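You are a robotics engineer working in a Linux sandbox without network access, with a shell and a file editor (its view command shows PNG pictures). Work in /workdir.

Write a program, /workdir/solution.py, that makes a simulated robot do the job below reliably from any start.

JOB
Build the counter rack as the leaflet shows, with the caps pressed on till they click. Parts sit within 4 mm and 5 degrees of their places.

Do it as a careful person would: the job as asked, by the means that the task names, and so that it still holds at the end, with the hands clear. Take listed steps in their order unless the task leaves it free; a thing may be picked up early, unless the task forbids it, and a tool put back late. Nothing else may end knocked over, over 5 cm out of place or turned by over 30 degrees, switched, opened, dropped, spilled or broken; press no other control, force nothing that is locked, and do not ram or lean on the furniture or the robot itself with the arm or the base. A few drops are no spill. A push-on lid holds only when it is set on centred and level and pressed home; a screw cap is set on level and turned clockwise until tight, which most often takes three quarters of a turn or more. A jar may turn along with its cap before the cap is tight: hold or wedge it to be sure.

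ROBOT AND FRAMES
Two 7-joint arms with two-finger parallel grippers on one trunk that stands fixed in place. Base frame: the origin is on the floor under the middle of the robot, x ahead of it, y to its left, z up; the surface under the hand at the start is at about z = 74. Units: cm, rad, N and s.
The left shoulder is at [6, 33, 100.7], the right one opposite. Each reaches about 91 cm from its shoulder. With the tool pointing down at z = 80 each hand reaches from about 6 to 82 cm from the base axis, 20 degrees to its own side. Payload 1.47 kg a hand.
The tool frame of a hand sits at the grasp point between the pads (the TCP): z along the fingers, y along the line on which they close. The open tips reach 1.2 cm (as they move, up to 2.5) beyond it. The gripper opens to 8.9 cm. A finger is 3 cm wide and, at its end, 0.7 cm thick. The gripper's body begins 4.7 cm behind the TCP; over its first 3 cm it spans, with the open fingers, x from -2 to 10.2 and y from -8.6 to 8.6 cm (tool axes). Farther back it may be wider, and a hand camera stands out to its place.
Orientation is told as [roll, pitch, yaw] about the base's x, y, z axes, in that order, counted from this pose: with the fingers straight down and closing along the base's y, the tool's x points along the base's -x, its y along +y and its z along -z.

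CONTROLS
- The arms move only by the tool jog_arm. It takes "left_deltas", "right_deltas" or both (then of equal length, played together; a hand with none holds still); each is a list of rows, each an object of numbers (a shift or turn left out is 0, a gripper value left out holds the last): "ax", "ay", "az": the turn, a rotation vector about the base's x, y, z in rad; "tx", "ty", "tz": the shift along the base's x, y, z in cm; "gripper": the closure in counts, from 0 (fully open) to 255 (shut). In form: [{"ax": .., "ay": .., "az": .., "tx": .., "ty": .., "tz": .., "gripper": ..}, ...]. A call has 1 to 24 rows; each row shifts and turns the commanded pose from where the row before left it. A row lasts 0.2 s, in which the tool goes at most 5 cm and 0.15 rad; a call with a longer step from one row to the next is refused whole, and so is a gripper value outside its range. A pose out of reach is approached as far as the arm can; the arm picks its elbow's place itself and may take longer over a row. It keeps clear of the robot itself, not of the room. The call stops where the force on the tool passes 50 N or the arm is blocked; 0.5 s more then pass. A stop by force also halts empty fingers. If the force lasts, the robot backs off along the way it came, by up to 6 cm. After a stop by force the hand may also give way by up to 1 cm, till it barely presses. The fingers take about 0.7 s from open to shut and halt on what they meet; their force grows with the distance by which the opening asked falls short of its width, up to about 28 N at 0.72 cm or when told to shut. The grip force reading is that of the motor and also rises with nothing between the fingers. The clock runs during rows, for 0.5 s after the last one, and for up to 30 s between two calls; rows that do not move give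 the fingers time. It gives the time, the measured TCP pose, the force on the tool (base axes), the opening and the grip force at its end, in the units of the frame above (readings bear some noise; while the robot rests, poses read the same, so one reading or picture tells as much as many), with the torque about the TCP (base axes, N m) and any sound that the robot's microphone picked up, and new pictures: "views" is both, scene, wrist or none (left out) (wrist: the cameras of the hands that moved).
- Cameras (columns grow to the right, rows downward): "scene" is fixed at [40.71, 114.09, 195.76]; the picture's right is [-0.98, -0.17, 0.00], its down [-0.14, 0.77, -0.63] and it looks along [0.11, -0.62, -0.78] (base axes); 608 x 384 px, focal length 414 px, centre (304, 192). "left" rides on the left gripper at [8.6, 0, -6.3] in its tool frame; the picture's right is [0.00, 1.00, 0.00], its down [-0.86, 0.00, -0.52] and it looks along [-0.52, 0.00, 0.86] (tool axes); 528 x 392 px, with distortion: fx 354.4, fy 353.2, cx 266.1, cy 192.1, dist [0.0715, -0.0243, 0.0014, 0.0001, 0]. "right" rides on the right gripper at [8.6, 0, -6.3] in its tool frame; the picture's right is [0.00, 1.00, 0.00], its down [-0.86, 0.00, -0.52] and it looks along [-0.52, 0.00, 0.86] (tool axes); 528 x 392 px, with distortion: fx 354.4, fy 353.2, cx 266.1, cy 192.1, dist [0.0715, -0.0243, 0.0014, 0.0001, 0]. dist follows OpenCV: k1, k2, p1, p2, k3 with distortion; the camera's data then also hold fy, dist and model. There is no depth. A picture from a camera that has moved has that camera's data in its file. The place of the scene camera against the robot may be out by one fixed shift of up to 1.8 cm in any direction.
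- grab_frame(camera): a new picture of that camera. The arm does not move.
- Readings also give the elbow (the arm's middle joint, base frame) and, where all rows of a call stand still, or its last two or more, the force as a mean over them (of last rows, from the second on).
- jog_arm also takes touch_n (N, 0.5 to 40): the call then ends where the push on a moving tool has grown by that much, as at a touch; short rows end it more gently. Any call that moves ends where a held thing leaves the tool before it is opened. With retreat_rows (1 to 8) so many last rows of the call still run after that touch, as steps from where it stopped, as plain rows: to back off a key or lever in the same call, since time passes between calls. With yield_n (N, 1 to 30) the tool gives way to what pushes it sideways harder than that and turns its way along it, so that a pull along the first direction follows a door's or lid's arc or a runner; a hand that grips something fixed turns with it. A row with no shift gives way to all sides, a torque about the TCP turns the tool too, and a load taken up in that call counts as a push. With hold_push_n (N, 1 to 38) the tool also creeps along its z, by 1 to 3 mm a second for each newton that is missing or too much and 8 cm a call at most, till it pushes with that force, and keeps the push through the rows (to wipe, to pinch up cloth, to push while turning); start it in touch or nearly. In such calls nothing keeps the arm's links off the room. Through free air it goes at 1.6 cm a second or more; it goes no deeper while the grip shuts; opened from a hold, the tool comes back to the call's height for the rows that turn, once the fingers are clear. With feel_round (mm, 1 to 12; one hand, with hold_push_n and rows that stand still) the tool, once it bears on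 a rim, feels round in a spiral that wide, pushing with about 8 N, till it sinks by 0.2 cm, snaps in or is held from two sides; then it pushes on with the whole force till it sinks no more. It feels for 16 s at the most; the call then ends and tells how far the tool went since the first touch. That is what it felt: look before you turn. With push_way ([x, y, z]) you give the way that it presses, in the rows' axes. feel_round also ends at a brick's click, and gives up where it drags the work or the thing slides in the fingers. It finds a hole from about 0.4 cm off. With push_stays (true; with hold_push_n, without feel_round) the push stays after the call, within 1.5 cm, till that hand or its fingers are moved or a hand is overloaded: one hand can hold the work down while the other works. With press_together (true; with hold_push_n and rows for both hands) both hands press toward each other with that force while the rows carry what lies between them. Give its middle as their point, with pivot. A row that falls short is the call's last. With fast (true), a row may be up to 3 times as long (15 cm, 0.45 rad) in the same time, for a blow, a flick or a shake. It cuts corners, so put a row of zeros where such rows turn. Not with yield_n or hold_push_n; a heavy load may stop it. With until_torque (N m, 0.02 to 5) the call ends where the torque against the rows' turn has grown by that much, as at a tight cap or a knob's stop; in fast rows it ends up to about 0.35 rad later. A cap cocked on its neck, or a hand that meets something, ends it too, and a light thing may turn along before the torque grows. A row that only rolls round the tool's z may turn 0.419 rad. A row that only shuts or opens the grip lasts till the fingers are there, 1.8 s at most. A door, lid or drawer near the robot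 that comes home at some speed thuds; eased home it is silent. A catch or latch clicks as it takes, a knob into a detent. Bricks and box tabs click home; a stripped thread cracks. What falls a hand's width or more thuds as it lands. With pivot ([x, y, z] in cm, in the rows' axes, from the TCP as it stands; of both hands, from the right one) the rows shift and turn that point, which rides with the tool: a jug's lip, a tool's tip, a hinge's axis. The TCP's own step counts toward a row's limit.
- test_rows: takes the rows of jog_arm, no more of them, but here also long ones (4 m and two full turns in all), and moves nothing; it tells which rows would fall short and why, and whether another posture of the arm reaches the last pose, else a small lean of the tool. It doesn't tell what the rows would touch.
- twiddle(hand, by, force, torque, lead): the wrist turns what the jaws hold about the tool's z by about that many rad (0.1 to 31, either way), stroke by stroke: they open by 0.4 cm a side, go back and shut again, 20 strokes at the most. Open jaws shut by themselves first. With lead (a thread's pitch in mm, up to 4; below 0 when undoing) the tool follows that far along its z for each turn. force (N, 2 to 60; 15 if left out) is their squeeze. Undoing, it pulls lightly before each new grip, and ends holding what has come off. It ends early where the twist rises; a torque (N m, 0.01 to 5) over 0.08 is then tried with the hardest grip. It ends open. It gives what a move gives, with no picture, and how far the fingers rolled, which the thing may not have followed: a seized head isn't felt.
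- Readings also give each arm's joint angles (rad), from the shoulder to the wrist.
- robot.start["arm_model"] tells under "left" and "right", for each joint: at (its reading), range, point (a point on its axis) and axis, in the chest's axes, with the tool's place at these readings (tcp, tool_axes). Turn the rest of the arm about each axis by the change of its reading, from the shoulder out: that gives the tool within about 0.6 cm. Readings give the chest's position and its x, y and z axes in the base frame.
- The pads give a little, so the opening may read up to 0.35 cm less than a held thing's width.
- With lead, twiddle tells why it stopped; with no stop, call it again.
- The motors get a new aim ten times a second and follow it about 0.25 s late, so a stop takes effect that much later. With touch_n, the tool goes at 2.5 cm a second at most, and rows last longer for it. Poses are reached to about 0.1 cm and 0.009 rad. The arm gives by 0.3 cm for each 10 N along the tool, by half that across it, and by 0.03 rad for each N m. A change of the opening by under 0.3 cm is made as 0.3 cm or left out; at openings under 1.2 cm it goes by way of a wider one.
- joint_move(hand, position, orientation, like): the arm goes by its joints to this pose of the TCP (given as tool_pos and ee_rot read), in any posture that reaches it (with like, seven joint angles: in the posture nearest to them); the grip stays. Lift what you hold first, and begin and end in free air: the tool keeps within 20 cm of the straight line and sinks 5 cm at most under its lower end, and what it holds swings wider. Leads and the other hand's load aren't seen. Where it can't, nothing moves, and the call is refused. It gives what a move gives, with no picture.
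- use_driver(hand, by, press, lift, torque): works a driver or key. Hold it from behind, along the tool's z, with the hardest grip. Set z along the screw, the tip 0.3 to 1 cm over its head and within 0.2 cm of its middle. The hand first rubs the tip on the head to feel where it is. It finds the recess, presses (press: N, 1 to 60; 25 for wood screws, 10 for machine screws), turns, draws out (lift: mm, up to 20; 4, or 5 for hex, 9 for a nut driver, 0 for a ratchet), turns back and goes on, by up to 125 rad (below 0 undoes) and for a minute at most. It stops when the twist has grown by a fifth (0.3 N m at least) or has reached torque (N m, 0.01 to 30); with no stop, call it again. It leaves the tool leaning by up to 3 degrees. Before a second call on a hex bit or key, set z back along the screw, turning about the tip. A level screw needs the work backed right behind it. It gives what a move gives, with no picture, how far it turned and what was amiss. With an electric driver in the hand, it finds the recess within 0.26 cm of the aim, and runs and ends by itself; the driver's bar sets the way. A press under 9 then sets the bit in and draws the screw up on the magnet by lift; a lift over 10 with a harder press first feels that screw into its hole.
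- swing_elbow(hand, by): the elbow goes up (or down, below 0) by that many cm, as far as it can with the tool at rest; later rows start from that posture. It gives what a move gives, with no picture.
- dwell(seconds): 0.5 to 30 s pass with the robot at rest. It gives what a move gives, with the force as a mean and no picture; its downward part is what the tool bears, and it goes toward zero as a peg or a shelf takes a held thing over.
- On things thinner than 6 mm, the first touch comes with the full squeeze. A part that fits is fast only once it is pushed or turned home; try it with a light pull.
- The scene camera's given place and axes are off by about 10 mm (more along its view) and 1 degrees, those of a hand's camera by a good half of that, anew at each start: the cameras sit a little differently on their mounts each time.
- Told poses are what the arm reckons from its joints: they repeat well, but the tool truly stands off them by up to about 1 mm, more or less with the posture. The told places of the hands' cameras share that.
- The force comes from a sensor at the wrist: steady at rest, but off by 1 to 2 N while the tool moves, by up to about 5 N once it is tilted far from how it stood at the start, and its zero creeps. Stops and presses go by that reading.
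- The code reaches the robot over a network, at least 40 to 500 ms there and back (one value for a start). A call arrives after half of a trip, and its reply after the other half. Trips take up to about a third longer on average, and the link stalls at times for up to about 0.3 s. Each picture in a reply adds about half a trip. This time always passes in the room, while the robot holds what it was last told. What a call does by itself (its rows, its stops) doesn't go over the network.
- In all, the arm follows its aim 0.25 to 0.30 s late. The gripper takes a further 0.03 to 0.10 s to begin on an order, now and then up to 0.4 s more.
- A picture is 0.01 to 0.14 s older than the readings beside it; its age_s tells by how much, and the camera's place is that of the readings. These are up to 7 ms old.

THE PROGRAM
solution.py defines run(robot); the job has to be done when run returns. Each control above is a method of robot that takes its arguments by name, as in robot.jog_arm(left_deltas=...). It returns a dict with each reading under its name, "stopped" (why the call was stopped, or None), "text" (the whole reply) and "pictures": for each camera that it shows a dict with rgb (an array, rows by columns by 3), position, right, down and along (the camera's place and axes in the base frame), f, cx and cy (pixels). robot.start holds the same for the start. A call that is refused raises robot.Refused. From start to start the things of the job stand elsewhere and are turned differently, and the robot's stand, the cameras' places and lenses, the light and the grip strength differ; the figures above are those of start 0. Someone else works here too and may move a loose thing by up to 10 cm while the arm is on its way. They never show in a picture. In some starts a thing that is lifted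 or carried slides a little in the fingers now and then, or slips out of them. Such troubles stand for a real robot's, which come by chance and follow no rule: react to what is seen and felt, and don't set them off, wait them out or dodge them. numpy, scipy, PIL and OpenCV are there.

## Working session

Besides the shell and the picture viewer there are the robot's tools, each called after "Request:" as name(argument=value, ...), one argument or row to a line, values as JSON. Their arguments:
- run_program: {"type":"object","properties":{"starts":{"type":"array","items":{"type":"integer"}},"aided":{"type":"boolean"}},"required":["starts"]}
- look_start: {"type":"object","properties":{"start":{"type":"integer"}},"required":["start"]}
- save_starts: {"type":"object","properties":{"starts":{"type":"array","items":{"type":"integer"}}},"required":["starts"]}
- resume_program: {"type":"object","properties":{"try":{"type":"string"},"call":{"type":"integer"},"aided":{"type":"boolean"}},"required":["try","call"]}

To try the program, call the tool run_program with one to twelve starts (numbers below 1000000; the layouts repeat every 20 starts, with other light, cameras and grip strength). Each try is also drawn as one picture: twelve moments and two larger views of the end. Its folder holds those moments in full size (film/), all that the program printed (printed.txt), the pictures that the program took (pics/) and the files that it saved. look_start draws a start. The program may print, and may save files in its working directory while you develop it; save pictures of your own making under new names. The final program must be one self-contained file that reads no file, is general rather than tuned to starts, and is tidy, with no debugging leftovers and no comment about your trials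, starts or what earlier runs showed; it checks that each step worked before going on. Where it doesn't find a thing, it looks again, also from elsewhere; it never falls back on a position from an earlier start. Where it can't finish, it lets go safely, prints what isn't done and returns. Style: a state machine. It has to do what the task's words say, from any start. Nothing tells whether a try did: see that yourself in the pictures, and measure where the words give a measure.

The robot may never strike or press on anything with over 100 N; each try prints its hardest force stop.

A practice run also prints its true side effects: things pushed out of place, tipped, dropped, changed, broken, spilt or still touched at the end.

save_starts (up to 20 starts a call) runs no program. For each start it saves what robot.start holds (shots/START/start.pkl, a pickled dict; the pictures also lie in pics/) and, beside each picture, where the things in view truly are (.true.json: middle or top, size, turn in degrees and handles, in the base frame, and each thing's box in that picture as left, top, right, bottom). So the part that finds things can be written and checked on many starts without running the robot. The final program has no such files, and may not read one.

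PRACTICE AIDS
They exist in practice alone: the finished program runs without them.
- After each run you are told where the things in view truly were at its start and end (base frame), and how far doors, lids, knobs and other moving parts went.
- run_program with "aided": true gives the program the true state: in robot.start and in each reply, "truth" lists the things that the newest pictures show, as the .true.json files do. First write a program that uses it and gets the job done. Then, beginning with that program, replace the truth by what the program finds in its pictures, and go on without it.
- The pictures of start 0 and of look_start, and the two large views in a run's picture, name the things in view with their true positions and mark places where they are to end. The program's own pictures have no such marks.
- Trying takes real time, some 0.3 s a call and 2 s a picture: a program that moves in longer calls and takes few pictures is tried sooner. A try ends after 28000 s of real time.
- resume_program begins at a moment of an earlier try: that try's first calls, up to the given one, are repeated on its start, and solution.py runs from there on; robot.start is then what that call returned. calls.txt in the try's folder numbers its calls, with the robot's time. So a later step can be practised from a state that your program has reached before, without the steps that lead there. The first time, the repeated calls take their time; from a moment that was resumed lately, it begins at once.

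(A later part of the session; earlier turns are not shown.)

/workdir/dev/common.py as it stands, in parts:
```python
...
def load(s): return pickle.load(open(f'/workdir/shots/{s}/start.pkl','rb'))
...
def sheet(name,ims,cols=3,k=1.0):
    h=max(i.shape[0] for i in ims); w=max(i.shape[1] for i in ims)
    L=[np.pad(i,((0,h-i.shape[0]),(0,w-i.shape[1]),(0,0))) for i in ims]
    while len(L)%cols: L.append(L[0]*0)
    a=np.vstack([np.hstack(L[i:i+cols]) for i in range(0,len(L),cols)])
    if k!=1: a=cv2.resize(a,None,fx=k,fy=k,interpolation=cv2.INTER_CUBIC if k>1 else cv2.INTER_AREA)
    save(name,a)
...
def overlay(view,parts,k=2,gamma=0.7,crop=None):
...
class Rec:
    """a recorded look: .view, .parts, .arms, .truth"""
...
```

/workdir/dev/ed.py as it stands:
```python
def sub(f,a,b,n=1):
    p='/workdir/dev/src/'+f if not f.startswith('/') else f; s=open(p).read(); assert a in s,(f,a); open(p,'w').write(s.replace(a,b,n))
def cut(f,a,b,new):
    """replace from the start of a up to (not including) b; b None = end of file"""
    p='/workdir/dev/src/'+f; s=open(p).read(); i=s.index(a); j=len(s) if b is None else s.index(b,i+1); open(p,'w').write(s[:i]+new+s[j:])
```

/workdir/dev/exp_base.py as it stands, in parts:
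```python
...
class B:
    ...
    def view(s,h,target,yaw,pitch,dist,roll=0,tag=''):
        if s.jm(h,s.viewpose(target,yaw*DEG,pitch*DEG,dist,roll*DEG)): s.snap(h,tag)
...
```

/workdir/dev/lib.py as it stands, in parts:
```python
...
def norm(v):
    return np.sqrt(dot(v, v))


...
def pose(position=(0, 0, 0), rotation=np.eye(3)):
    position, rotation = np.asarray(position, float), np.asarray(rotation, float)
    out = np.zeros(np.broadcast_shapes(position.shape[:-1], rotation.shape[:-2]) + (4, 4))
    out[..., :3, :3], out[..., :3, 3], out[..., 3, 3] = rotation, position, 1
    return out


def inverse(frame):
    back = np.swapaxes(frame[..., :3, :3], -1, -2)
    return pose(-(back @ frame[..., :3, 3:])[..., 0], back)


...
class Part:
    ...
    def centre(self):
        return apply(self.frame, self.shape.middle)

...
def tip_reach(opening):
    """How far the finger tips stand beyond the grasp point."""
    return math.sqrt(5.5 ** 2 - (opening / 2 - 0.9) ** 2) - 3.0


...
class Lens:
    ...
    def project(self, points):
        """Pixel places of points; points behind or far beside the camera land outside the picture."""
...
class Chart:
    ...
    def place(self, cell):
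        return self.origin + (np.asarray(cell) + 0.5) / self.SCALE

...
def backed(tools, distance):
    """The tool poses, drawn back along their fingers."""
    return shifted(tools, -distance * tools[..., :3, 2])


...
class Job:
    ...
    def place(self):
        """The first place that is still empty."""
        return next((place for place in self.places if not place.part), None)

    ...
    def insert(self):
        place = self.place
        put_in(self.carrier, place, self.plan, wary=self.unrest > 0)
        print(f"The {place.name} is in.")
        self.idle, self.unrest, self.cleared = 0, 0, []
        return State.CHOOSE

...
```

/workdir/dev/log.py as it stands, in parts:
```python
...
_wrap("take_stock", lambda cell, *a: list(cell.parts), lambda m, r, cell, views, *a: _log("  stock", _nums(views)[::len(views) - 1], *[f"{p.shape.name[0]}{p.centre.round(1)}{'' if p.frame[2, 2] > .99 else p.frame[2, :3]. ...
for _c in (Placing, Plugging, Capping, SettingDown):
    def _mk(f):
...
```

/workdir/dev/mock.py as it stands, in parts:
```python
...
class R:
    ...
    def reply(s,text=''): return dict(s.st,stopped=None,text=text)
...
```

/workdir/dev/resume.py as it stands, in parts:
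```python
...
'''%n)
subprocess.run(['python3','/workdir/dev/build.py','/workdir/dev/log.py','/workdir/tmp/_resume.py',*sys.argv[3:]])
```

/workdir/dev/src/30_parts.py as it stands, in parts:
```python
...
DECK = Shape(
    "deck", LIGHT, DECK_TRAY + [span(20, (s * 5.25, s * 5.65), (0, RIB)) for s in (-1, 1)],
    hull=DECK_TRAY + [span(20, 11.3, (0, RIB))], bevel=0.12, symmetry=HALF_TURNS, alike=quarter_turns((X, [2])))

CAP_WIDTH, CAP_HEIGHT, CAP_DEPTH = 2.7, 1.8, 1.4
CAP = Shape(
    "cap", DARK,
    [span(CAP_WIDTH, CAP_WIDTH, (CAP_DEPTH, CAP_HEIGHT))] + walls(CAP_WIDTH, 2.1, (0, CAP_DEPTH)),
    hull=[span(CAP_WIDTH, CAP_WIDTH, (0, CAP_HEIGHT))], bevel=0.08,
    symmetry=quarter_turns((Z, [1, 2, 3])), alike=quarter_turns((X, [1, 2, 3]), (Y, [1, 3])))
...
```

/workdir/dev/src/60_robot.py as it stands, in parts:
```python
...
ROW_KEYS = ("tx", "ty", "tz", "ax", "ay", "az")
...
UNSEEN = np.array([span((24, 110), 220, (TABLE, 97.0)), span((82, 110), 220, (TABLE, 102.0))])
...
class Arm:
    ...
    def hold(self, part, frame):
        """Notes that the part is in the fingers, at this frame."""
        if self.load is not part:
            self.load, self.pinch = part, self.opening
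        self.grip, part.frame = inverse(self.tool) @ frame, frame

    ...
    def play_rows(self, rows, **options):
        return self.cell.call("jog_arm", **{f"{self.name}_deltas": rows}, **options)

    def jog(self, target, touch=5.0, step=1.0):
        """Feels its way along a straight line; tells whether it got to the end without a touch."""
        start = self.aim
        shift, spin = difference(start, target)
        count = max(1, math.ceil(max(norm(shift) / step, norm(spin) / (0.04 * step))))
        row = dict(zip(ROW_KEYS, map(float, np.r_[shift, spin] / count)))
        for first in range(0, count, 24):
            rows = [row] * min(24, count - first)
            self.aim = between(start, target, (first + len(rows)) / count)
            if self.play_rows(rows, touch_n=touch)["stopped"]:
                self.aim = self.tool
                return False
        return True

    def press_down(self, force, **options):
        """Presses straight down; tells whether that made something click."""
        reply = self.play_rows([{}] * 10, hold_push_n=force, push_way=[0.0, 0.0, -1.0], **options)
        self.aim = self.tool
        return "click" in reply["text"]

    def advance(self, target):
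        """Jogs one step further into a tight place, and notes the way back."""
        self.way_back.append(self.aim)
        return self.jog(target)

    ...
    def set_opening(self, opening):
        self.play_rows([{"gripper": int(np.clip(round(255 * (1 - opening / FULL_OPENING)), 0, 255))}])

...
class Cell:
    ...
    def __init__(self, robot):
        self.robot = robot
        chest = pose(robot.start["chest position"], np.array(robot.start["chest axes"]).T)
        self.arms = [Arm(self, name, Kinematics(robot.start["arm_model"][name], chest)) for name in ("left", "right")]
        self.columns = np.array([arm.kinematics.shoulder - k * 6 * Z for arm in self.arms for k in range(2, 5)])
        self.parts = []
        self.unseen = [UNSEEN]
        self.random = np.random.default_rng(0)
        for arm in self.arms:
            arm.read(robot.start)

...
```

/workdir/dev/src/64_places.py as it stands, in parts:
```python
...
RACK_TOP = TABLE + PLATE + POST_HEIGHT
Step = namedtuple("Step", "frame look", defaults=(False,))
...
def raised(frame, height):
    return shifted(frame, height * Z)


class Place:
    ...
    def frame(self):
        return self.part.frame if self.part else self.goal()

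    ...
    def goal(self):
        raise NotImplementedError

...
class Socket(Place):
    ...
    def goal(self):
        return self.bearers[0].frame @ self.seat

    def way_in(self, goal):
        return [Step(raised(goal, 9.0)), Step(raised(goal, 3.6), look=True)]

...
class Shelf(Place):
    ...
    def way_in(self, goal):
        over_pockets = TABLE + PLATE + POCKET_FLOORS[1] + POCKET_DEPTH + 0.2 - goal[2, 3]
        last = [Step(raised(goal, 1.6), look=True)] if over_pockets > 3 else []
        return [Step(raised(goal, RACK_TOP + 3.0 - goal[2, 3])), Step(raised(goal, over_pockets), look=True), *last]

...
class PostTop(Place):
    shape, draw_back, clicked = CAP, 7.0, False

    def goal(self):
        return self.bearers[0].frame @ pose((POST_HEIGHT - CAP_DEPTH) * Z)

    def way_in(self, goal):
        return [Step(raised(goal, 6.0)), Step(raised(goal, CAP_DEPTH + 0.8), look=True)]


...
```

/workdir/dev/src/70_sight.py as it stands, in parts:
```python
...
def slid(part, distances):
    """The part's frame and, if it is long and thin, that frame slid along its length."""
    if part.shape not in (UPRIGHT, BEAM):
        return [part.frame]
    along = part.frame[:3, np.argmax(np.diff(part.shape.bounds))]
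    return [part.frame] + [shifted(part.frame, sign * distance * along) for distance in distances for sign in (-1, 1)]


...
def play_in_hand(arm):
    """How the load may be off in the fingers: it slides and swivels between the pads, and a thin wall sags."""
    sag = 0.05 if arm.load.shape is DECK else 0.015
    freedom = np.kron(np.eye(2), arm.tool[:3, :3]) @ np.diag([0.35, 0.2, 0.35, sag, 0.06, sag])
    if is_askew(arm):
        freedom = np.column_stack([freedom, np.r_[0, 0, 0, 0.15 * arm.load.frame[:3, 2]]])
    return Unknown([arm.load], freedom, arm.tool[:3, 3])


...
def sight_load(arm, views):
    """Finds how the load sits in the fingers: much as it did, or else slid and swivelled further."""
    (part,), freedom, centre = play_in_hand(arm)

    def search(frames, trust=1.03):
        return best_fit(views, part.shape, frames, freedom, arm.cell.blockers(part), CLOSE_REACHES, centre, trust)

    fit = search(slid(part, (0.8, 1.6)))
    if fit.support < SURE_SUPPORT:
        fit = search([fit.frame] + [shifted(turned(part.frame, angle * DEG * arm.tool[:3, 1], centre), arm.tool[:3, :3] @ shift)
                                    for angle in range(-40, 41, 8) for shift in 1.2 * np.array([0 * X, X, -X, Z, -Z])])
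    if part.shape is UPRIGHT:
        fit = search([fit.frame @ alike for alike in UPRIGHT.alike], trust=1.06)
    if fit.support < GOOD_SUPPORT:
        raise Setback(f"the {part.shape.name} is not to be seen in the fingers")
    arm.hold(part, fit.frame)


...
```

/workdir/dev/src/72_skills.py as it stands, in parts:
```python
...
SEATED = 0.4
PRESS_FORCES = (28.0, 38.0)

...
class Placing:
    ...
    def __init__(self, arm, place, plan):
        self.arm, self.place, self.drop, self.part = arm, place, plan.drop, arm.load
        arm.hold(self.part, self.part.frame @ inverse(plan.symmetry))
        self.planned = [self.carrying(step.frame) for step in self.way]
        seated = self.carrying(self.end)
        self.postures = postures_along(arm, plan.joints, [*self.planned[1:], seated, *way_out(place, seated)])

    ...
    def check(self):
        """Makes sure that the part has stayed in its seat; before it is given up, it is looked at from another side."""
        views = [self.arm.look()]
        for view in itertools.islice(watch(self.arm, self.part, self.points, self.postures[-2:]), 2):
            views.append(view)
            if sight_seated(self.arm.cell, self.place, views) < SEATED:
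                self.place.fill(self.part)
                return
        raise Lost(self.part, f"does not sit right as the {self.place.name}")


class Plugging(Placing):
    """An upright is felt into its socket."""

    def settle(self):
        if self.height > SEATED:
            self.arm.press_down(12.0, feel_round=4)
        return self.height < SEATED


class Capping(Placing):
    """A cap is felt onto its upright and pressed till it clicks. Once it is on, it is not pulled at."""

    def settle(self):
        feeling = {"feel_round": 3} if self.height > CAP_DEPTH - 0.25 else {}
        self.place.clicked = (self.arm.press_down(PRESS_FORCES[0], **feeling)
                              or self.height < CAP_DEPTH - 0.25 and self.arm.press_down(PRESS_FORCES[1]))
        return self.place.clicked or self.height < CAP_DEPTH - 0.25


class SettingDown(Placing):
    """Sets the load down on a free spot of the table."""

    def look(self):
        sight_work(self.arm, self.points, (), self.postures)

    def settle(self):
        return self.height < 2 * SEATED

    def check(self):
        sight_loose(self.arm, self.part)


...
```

Request:
run_program(
  starts=[9,13],
  aided=true,
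)

```text
start 9: the program ran to its end; ended at 328 s after 170 calls; force stops 0; side effects: none; picture: runs/012_start9/film.png
truly, at the start (base frame, cm): rack upright middle [90.6, 49.9, 84.7], turned 93.0 degrees; rack beam middle [61.7, -9.6, 75.1], turned -1.0 degrees; rack upright middle [42.3, 58.9, 84.7], turned 124.0 degrees; rack beam middle [63.1, -14.9, 75.1], turned -1.0 degrees; rack upright middle [61.4, 64.5, 84.7], turned -10.0 degrees; rack beam middle [64.0, -19.5, 75.1], turned 0.0 degrees; rack upright middle [58.9, 35.5, 84.7], turned 106.0 degrees; rack beam middle [62.0, -23.5, 75.1], turned -2.0 degrees; rack deck middle [79.8, 38.4, 75.4], turned 6.0 degrees; rack deck middle [61.7, -40.2, 75.4], turned 52.0 degrees; upright cap middle [52.6, 13.3, 74.9], turned 173.0 degrees; upright cap middle [52.5, 1.4, 74.9], turned -122.0 degrees; upright cap middle [44.8, 25.3, 74.9], turned 52.0 degrees; upright cap middle [43.0, -13.4, 74.9], turned 122.0 degrees; rack plinth middle [66.0, 10.0, 75.9], turned -90.0 degrees
truly, at the end (base frame, cm): rack upright middle [90.6, 49.9, 84.7], turned 93.0 degrees; rack beam middle [61.7, -9.6, 75.1], turned -1.0 degrees; rack upright middle [42.3, 58.9, 84.7], turned 124.0 degrees; rack beam middle [63.1, -14.9, 75.1], turned -1.0 degrees; rack upright middle [72.5, 22.8, 85.9], turned -90.0 degrees; rack beam middle [64.0, -19.5, 75.1], turned 0.0 degrees; rack upright middle [59.5, 22.8, 85.9], turned -91.0 degrees; rack beam middle [62.0, -23.5, 75.1], turned -2.0 degrees; rack deck middle [79.8, 38.4, 75.4], turned 6.0 degrees; rack deck middle [61.7, -40.2, 75.4], turned 52.0 degrees; upright cap middle [52.6, 13.3, 74.9], turned 173.0 degrees; upright cap middle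 [72.5, 23.5, 96.3], turned -90.0 degrees; upright cap middle [59.5, 23.5, 96.3], turned 90.0 degrees; upright holder middle [65.5, 53.0, 75.5], turned -90.0 degrees
The far left upright is in.
The cap of the far left upright is in.
INSERT: the upright has slid in the fingers
The near left upright is in.
The cap of the near left upright is in.
The rack is built.

start 13: the program ran to its end; ended at 315 s after 154 calls; force stops 0; side effects: none; picture: runs/012_start13/film.png
truly, at the start (base frame, cm): rack upright middle [50.2, 40.7, 84.7], turned -125.0 degrees; rack beam middle [42.0, -32.1, 75.1], turned -80.0 degrees; rack upright middle [86.6, 26.8, 84.7], turned 178.0 degrees; rack beam middle [64.0, -35.0, 75.1], turned 0.0 degrees; rack upright middle [32.3, 2.1, 84.7], turned -145.0 degrees; rack beam middle [63.8, -39.6, 75.1], turned -5.0 degrees; rack upright middle [68.5, 44.7, 84.7], turned 19.0 degrees; rack beam middle [62.7, -45.8, 75.1], turned -6.0 degrees; rack deck middle [69.0, 19.2, 75.4], turned 9.0 degrees; rack deck middle [51.0, -59.0, 75.4], turned 176.0 degrees; upright cap middle [62.3, -30.8, 74.9], turned 96.0 degrees; upright cap middle [48.6, 10.3, 74.9], turned 143.0 degrees; upright cap middle [39.4, 11.5, 74.9], turned -81.0 degrees; upright cap middle [42.3, 0.9, 74.9], turned 88.0 degrees; upright holder middle [65.5, 33.0, 75.5], turned -90.0 degrees
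truly, at the end (base frame, cm): rack beam middle [42.0, -32.1, 75.1], turned -80.0 degrees; rack upright middle [86.6, 26.8, 84.7], turned 178.0 degrees; rack beam middle [64.0, -35.0, 75.1], turned 0.0 degrees; rack upright middle [72.5, 2.8, 85.9], turned -90.0 degrees; rack beam middle [63.8, -39.6, 75.1], turned -5.0 degrees; rack upright middle [59.5, 2.8, 85.9], turned -90.0 degrees; rack beam middle [62.7, -45.8, 75.1], turned -6.0 degrees; rack deck middle [69.0, 19.2, 75.4], turned 9.0 degrees; rack deck middle [51.0, -59.0, 75.4], turned 176.0 degrees; upright cap middle [62.3, -30.8, 74.9], turned 96.0 degrees; upright cap middle [48.6, 10.3, 74.9], turned 143.0 degrees; upright cap middle [59.5, 3.5, 96.3], turned -90.0 degrees; upright cap middle [72.5, 3.5, 96.3], turned 90.0 degrees; upright holder middle [65.5, 33.0, 75.5], turned -90.0 degrees
The far left upright is in.
The cap of the far left upright is in.
The near left upright is in.
The cap of the near left upright is in.
The rack is built.
```

```bash
cd /workdir; dev/sl 012_start9 25 170 260 " move "; cat runs/012_start9/log.txt | grep -c REFUSED; grep cpu runs/012_start9/log.txt | tail -1
```

```text
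27 stock [3, 27] d[61.7 -40.4 75.4] d[79.8 38.4 75.4] b[64. -19.7 75.1] b[61.9 -23.6 75.1] b[63. -15.1 75.1] b[61.7 -9.8 75.1] h[65.5 53.1 75.5] l[87.5 -19.3 79.5][.8 0 .6] u[42.5 58.4 84.8] u[60.7 64.8 84.8] u[59.1 34.8 84.8] u[90.7 49.3 84.8] c[44.7 25.2 74.
27 pick left upright [60.72 64.75 84.75] cost 2.9 at [0 -.71 12.21] z [0 .71 -.71] y [-1. 0 0] 2.0
29 jog L G94 -> [59.5 58.48 91.83] F [.7 .7 -.8] op 5.58 
30 loose upright [-.06 -.26 0] [0 0 -.8] sup .59 n 165 err [-.05 -.15 .05] tilt .0/0
31 jog L [.32 1.97 -2.26 0 0 -.01] -> [59.82 60.48 89.59] F [.6 .2 -1.2] op 5.58 
32 jog L [.69 3.32 -3.39] -> [60.54 63.7 86.16] F [.5 .1 -1.6] op 5.58 
33 jog L G255 -> [60.5 63.74 86.17] F [.9 .2 -1.4] op 2.01 
34 jog L [0 0 4.5] -> [60.51 63.75 90.7] F [.4 0 -2.4] op 2.01 
34 put left far left upright [72.52 23.41 75.2] cost .7 drop .0 z [.71 0 -.71]
37 jog L [0 0 -5.4] -> [71.78 23.43 91.01] F [2.5 -.6 -2.3] op 2.01 
43 load [40, 43] [.38 -.18 .2] [.2 -.2 -.3] sup .56 n 241
44 work [.33 -.09 .14] [.3 -.3 -.4] err [-.05 -.11 .09] tilt .3/0 err [-.02 -.18 0] tilt .0/0
45 jog L [-.29 .1 -.16 0 .01 .01] -> [71.52 23.53 90.84] F [2.6 -.3 -2.3] op 2.01 
46 jog L [0 0 -3.9] -> [71.59 23.57 87.37] F [2.7 -.5 -1.3] op 2.01 STOP stopped in row 14 (left hand 
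46 settle True height .12 -> .12 to end [-.06 -.06 -.12] [0 -.1 -.1]
47 jog L G166 -> [71.59 23.57 87.36] F [2.5 -.6 -1.1] op 3.13 
48 jog L [-5.62 -.03 5.69] -> [65.89 23.52 93.06] F [2.1 -.5 -1.2] op 3.13 
50 seated [49, 50] [-.01 -.03 .15] [-.1 -.1 .6] misfit .16 err [-.03 -.13 .2] tilt .1/0
51 jog L [0 0 0] -> [65.91 23.52 93.05] F [2.3 -.5 -1.3] op 3.13 
51 pick left cap [52.48 1.28 74.9] cost 3.6 at [0 1.09 2.89] z [0 -.5 -.87] y [-1. 0 0] 2.7
55 jog L G74 -> [48.17 4. 83.8] F [.9 -.6 .4] op 6.32 
56 loose cap [.02 .1 0] [0 0 0] sup .84 n 16 err [-.01 -.02 0] tilt .0/0
57 jog L [1.37 -.74 -2.77] -> [49.5 3.25 81.1] F [1. -.5 0] op 6.32 
58 jog L [2.04 -1.27 -4.16] -> [51.65 1.97 76.95] F [1.4 -.6 .1] op 6.32 
59 jog L G255 -> [51.63 1.99 76.94] F [1.3 -.6 0] op 2.69 
60 jog L [0 0 4.5] -> [51.57 2.03 81.44] F [1.1 -.5 .4] op 2.69 
60 put left cap of the far left upright [72.49 23.39 95.3] cost 2.0 drop .0 z [.5 0 -.87]
63 jog L [0 0 -3.8] -> [71.41 23.41 100.44] F [1.8 -.3 -.4] op 2.69 
70 load [67, 70] [.1 -.26 .02] [.2 -1.4 -.4] sup .57 n 30
71 work [.07 -.22 -.02] [.6 -.9 0] err [.06 -.13 .03] tilt 1.1/0 err [.1 -.17 .05] tilt .1/0
72 jog L [.11 .19 .01 -.01 .02 .01] -> [71.47 23.52 100.43] F [1.6 -.6 -.5] op 2.69 
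73 jog L [0 0 -2.5] -> [71.6 23.58 98.46] F [1.7 -.5 .3] op 2.69 STOP stopped in row 9 (left hand) 
74 jog L push28 -> [71.99 23.49 98.24] F [0 .1 27.] op 2.72 heard: snap
75 jog L push38 -> [72.23 23.52 96.44] F [2.6 .7 30.4] op 2.69 
75 settle True height .26 -> -1.69 to end [-.91 .08 1.69] [.3 3.7 0]
76 jog L G146 -> [71.81 23.12 94.89] F [.3 -2.9 17.2] op 4.52 
77 jog L [-3.37 .48 7.43 0 -.04 0] -> [70.12 23.82 96.28] F [1.3 -.4 -.9] op 3.71 STOP stopped in row 4 (left hand): the held thing left the tool; the commanded pose is now the measured one 
79 seated [78, 79] [-.03 .06 .09] [.3 1. -.4] misfit .14 err [.06 -.15 -.01] tilt 1.1/0
80 jog L [-1.68 -.22 6.04 0 -.05 0] -> [68.43 23.6 102.36] F [1.6 -.6 0] op 3.71 
80 pick left upright [59.08 34.78 84.75] cost 1.7 at [0 0 17.5] z [0 0 -1.] y [0 -1. 0] 2.0
84 jog L G94 -> [59.17 34.77 99.49] F [-.8 .1 .4] op 5.64 
85 loose upright [0 .06 0] [0 0 -.5] sup .63 n 143 err [-.01 .01 .05] tilt .0/0
86 jog L [0 .06 -3.2 0 0 -.01] -> [59.11 34.79 96.33] F [-.7 0 .1] op 5.61 
87 jog L [0 0 -4.8] -> [59.05 34.82 91.42] F [-.5 -.1 -.1] op 5.61 
88 jog L G255 -> [59.05 34.82 91.49] F [-.6 .4 .3] op 2.01 
89 jog L [0 0 4.5] -> [59.1 34.85 96.1] F [-.1 .3 -.5] op 2.01 
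89 put left near left upright [59.55 23.35 75.2] cost .7 drop .0 z [0 0 -1.]
94 jog L [0 0 -5.4] -> [59.57 23.33 96.29] F [-.5 .2 -.7] op 2.01 
100 load [97, 100] [-.06 .09 -2.5] [1.7 .2 .2] sup .58 n 242
101 work [-.01 .02 -2.47] [1.7 .1 0] err [-.02 -.15 .04] tilt 1.8/2 err [.04 -.16 0] tilt .0/0
101 !! INSERT the upright has slid in the fingers sup .58 n 242
102 jog L [0 0 5.4] -> [59.55 23.36 101.76] F [-.4 -.3 -.6] op 2.01 
102 put left near left upright [59.54 23.34 75.2] cost .3 drop .0 z [0 -.03 -1.]
111 load [108, 111] [.05 .01 0] [.1 0 0] sup .56 n 232
112 work [.06 -.02 0] [.1 0 -.2] err [.03 -.19 .05] tilt .1/0 err [.01 -.17 0] tilt .0/0
113 jog L [-.03 .04 .02] -> [59.47 23.91 104.2] F [-.4 0 -.6] op 2.01 
114 jog L [0 0 -5.4] -> [59.51 23.98 98.79] F [-.2 0 -.6] op 2.01 
118 load [115, 118] [.02 0 .02] [0 0 -.5] sup .56 n 278
119 work [-.02 .03 .04] [0 0 -.1] err [.04 -.2 .08] tilt .1/0 err [.01 -.18 0] tilt .0/0
120 jog L [-.01 -.01 -.01] -> [59.5 23.99 98.82] F [-.6 .2 -.8] op 2.01 
121 jog L [-.1 -.28 0] -> [59.38 23.72 98.8] F [-.6 -.1 -.6] op 2.01 
122 jog L [0 0 -3.9] -> [59.45 23.67 95.24] F [-.2 .6 .6] op 2.01 STOP stopped in row 13 (left hand 
122 settle True height .05 -> .05 to end [-.01 .02 -.05] [.1 -.2 .1]
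123 jog L G166 -> [59.45 23.67 95.23] F [-.3 .1 .4] op 3.13 
124 jog L [.02 .26 8.] -> [59.37 23.94 103.26] F [-.3 -.1 .3] op 3.13 
126 seated [125, 126] [-.02 0 0] [0 0 .3] misfit .02 err [0 -.14 .05] tilt .0/0
127 jog L [0 0 0] -> [59.37 23.93 103.24] F [-.4 .1 .2] op 3.13 
127 pick left cap [44.68 25.19 74.9] cost 2.2 at [0 0 2.78] z [0 0 -1.] y [0 1. 0] 2.7
132 jog L G74 -> [44.68 25.19 84.78] F [-.3 -.4 .1] op 6.32 
133 loose cap [-.05 -.02 0] [0 0 0] sup .89 n 22 err [-.16 -.12 0] tilt .0/0
134 jog L [-.05 -.02 -3.2] -> [44.65 25.2 81.59] F [-.4 -.2 0] op 6.32 
135 jog L [0 0 -4.8] -> [44.63 25.19 76.74] F [-.3 .2 .4] op 6.32 
136 jog L G255 -> [44.66 25.18 76.77] F [-.4 .2 .1] op 2.72 
137 jog L [0 0 4.5] -> [44.62 25.2 81.35] F [-.2 0 .2] op 2.72 
137 put left cap of the near left upright [59.52 23.36 95.3] cost 2.0 drop .0 z [0 0 -1.]
140 jog L [0 0 -3.8] -> [59.52 23.33 100.31] F [-.2 -.1 .4] op 2.72 
147 load [143, 147] [.02 -.08 -.03] [.6 -.1 .1] sup .63 n 21
148 work [.02 -.01 -.08] [6.6 -.2 .3] err [.04 -.18 -.05] tilt 6.7/1 err [.05 -.18 .05] tilt .2/0
149 jog L [.01 .32 .07 -.12 0 -.01] -> [59.57 23.69 100.32] F [-.6 .2 .6] op 2.72 
150 jog L [-.1 -.28 0] -> [59.48 23.41 100.36] F [-.7 -.2 .6] op 2.72 
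151 jog L [0 0 -2.5] -> [59.47 23.4 98.42] F [-.4 .2 1.1] op 2.72 STOP stopped in row 9 (left hand) 
152 jog L push28 -> [59.86 23.44 98.22] F [-2.2 1.5 28.] op 2.72 
153 jog L push38 -> [59.93 23.36 96.94] F [-3. .7 33.8] op 2.72 heard: snap
153 settle True height .27 -> -1.20 to end [-.58 .05 1.2] [.4 1.4 -.2]
154 jog L G145 -> [59.94 23.43 96.95] F [-.6 -.1 .2] op 3.84 
155 jog L [-.16 .87 6.94] -> [59.27 24.32 101.2] F [-.5 -.2 .2] op 3.84 
157 seated [156, 157] [0 .03 .07] [-.4 -.1 .7] misfit .10 err [.02 -.17 -.03] tilt .4/0
158 jog L [.5 -.09 2.68 0 -.02 0] -> [59.75 24.18 103.9] F [-.4 .2 .3] op 3.84 
158 INSPECT cpu 32
160 jog L G212 -> [65.41 24.56 112.14] F [1. -.2 -.1] op 1.53 
167 LEAVE cpu 33
0
[167 320s] LEAVE cpu 33
```

```bash
cd /workdir && dev/sl 012_start13 25 170 200 " move |G[0-9]|pick|stock" | grep -B3 -A3 -E "push|settle" | cut -c1-170
```

```text
41 work [.16 .07 .01] [.2 -.1 .1] err [-.01 .15 .12] tilt .4/0 err [-.02 .17 0] tilt .0/0
42 jog L [-.22 .06 -.06] -> [72.35 4.33 90.99] F [-.3 .9 -.3] op 2.0 
43 jog L [0 0 -3.9] -> [72.41 4.33 87.41] F [-.6 1. 1.] op 2.0 STOP stopped in row 13 (left hand 
43 settle True height .06 -> .06 to end [-.06 .06 -.06] [.1 .1 -.1]
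45 jog L [.01 5.69 5.63] -> [72.4 10 93.09] F [-.6 .8 .9] op 3.12 
47 seated [46, 47] [.01 -.01 .11] [.2 .2 .2] misfit .12 err [-.01 .08 .16] tilt .2/0
48 jog L [0 0 0] -> [72.42 10 93.09] F [-.6 .9 .6] op 3.12 
--
70 work [-.11 .13 .08] [0 -.7 -.1] err [.06 .1 .14] tilt .7/0 err [.02 .04 .05] tilt .3/0
71 jog R [.24 -.1 .02 0 .01 0] -> [71.54 3.54 100.41] F [.3 -.1 0] op 2.68 
72 jog R [0 0 -2.5] -> [71.63 3.54 98.56] F [.4 0 .8] op 2.68 STOP stopped in row 9 (right hand 
73 jog R push28 -> [71.88 3.75 98.31] F [-.8 -.9 26.5] op 2.73 heard: snap
74 jog R push38 -> [72.16 3.6 96.4] F [-.7 -.3 2.6] op 2.68 STOP stopped in row 10 (right hand): the arm was blocked (hand on something outside); the commanded pose is no
74 settle True height .36 -> -1.76 to end [-.7 -.11 1.76] [-.7 2.5 .1]
76 jog R [-3.68 -.02 5.96] -> [68.45 3.68 102.22] F [.4 .2 .4] op 3.76 stops so far: 1
78 seated [77, 78] [-.01 -.03 .19] [-.2 -.2 -.1] misfit .20 err [.04 .12 .09] tilt .4/0
79 jog R [0 0 0] -> [68.49 3.67 102.23] F [.5 .1 .4] op 3.76 stops so far: 1
--
102 jog L [.09 -.07 .13] -> [59.58 4.18 96.09] F [-.7 .8 -1.] op 2.0 stops so far: 1
103 jog L [-.1 -.28 0] -> [59.46 3.89 96.1] F [-.3 1. -.2] op 2.0 stops so far: 1
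104 jog L [0 0 -3.9] -> [59.5 4.01 94.85] F [-.5 .9 -.2] op 2.0 STOP stopped in row 7 (left hand) stops so far: 1
105 jog L push12 -> [59.51 3.87 92.46] F [-1.5 2.2 6.7] op 2.0 the left tool went since the first touch: [-.02, -.09, -.14]|stops so far: 1
105 settle True height 2.32 -> -.07 to end [-.01 .01 .07] [-.1 -.1 .1]
107 jog L [.02 5.65 5.66] -> [59.49 9.5 97.72] F [-.2 .7 .7] op 3.12 stops so far: 1
109 seated [108, 109] [-.06 .11 .09] [.4 -.1 -.3] misfit .16 err [.14 .14 .14] tilt .4/0
110 jog L [.04 .02 .4] -> [59.57 9.63 98.18] F [-.4 .9 .5] op 3.12 stops so far: 1
--
131 jog L [-.29 -.09 -.01 -.01 0 -.01] -> [59.41 4.58 100.37] F [.1 .6 .3] op 2.73 stops so far: 1
132 jog L [-.1 -.28 0] -> [59.39 4.28 100.39] F [0 .8 .4] op 2.73 stops so far: 1
133 jog L [0 0 -2.5] -> [59.42 4.3 98.46] F [-.1 1. 1.5] op 2.73 STOP stopped in row 9 (left hand) stops so far: 1
134 jog L push28 -> [59.62 4.15 97.88] F [-1.6 1.4 25.3] op 2.73 heard: snap|stops so far: 1
135 jog L push38 -> [59.74 4.17 94.6] F [-1.5 1.8 25.6] op 2.75 stops so far: 1
135 settle True height .28 -> -3.57 to end [-.47 .18 3.57] [.6 1.3 -.1]
137 jog L [-.13 3.63 5.98] -> [59.2 7.92 98.71] F [0 1. .2] op 3.87 stops so far: 1
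139 seated [138, 139] [.07 -.07 .14] [.5 -.6 -.1] misfit .19 err [.16 -.01 .04] tilt 1.0/0
140 jog L [.41 -.12 1.87 -.01 -.02 0] -> [59.58 7.83 100.57] F [0 .6 .3] op 3.87 stops so far: 1
```

```bash
cd /workdir && python3 - <<'EOF'
import sys; sys.path.insert(0,'dev')
from common import *
import lib as L
ims=[]
for n in (143,147,148,156,157,78):
    r=Rec('012_start9',n); c=[p for p in r.parts if p.shape is L.CAP and p.centre[2]>90]; c=min(c,key=lambda p:p.centre[0]) if n>100 else c[0]
    u,v=r.view.project(c.centre[None])[0]; w=45 if n in(143,147,157) else 90
    a=overlay(r.view,r.parts,k=200/w,gamma=.55); k=200/w
    a=np.pad(a,((200,200),(200,200),(0,0))); ims.append(a[int(v*k):int(v*k)+400,int(u*k):int(u*k)+400])
sheet('a',ims,3)
EOF
```

```text
(no output)
```

View /workdir/tmp/a.png

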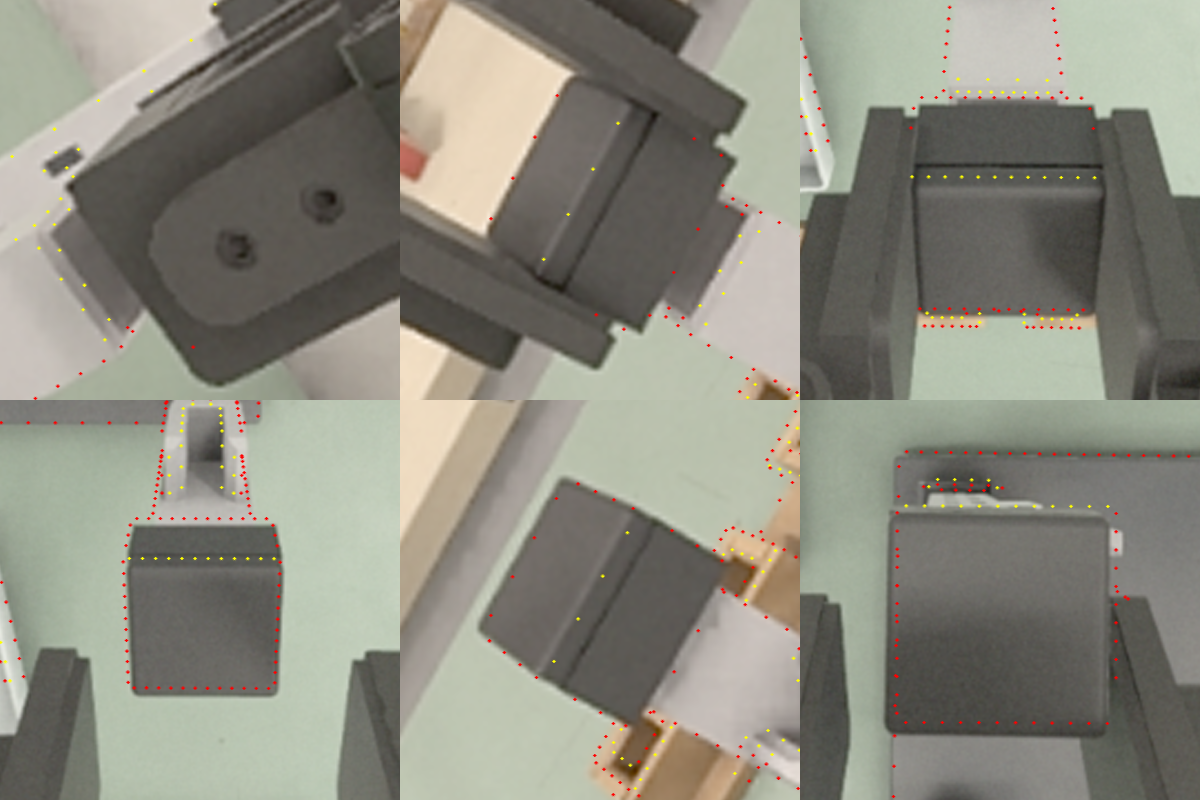

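```bash
cd /workdir && python3 - <<'EOF'
import sys; sys.path.insert(0,'/workdir/dev')
from ed import *
sub('30_parts.py','2.7, 1.8, 1.4','2.7, 1.8, 1.3')
cut('60_robot.py','    def press_down(self, force, **options):','    def advance(self','''    def press_down(self, force, **options):
        self.play_rows([{}] * 8, hold_push_n=force, push_way=[0.0, 0.0, -1.0], **options)
        self.aim = self.tool

''')
sub('60_robot.py','''        count = max(1, math.ceil(max(norm(shift) / step, norm(spin) / (0.04 * step))))
        row = dict(zip(ROW_KEYS, map(float, np.r_[shift, spin] / count)))
        for first in range(0, count, 24):
            rows = [row] * min(24, count - first)
''','''        count = math.ceil(max(norm(shift) / step, norm(spin) / (0.04 * step)) - 0.01)
        for first in range(0, count, 24):
            rows = [dict(zip(ROW_KEYS, map(float, np.r_[shift, spin] / count)))] * min(24, count - first)
''')
sub('60_robot.py','''        self.unseen = [UNSEEN]
''','''        self.unseen = [UNSEEN]
        self.clicks = 0
''')
sub('60_robot.py','''        for arm in self.arms:
            if arm.load and (arm''','''        self.clicks += any(sound in reply["text"] for sound in ("snap", "click"))
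        for arm in self.arms:
            if arm.load and (arm''')
sub('64_places.py','shape, draw_back, clicked = CAP, 7.0, False','shape, draw_back, clicked = CAP, 7.0, False')
sub('64_places.py','[Step(raised(goal, 9.0)), Step(raised(goal, 3.6), look=True)]','[Step(raised(goal, 9.5)), Step(raised(goal, 6.0), look=True)]')
sub('64_places.py','Step(raised(goal, RACK_TOP + 3.0 - goal[2, 3])), Step','Step(raised(goal, RACK_TOP + 3.0 - goal[2, 3]), look=True), Step')
sub('70_sight.py','''    sag = 0.05 if arm.load.shape is DECK else 0.015
    freedom = np.kron(np.eye(2), arm.tool[:3, :3]) @ np.diag([0.35, 0.2, 0.35, sag, 0.06, sag])
''','''    sag, swivel = {DECK: (0.05, 0.06), CAP: (0.005, 0.008)}.get(arm.load.shape, (0.015, 0.06))
    freedom = np.kron(np.eye(2), arm.tool[:3, :3]) @ np.diag([0.35, 0.2, 0.35, sag, swivel, sag])
''')
sub('70_sight.py','slid(part, (0.8, 1.6))','slid(part, (0.9, 1.8, 2.7, 3.6))')
sub('72_skills.py','self.points, self.postures[-2:])','self.points, self.postures)')
sub('72_skills.py','PRESS_FORCES = (28.0, 38.0)','PRESS_FORCES = (26.0, 32.0, 38.0)')
cut('72_skills.py','class Plugging(Placing):','class SettingDown','''class Plugging(Placing):
    """A part that catches on the rim of its seat is felt into it."""

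    loose_height = SEATED

    def settle(self):
        if self.height > self.loose_height:
            self.arm.press_down(12.0, feel_round=4)
        return self.height < self.loose_height


class Capping(Plugging):
    """A cap would slide in the fingers before it clicks, so it is let go and pressed with their shut tips."""

    loose_height = CAP_DEPTH / 2

    def check(self):
        super().check()
        arm = self.arm
        tips = backed(pose(self.part.frame[:3, 3] + CAP_HEIGHT * Z, arm.aim[:3, :3]), tip_reach(0.0) - 0.4)
        arm.set_opening(0.0)
        if arm.advance(raised(tips, 3.0)) and not arm.advance(raised(tips, -1.0)):
            for force in PRESS_FORCES:
                if arm.cell.clicks == self.clicks_before:
                    arm.press_down(force)
        self.place.clicked = arm.cell.clicks > self.clicks_before


''')
sub('72_skills.py','''        arm.hold(self.part, self.part.frame @ inverse(plan.symmetry))
''','''        self.clicks_before = arm.cell.clicks
        arm.hold(self.part, self.part.frame @ inverse(plan.symmetry))
''')
sub('/workdir/dev/log.py','for _c in (Placing, Plugging, Capping, SettingDown):','for _c in (Placing, Plugging, SettingDown):')
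EOF
cat > tmp/x_ramp.py <<'EOF'
PRESS_FORCES = (10.0, 14.0, 18.0, 22.0, 26.0, 32.0, 38.0)
EOF
python3 dev/build.py dev/log.py tmp/x_ramp.py
```

```text
(no output)
```

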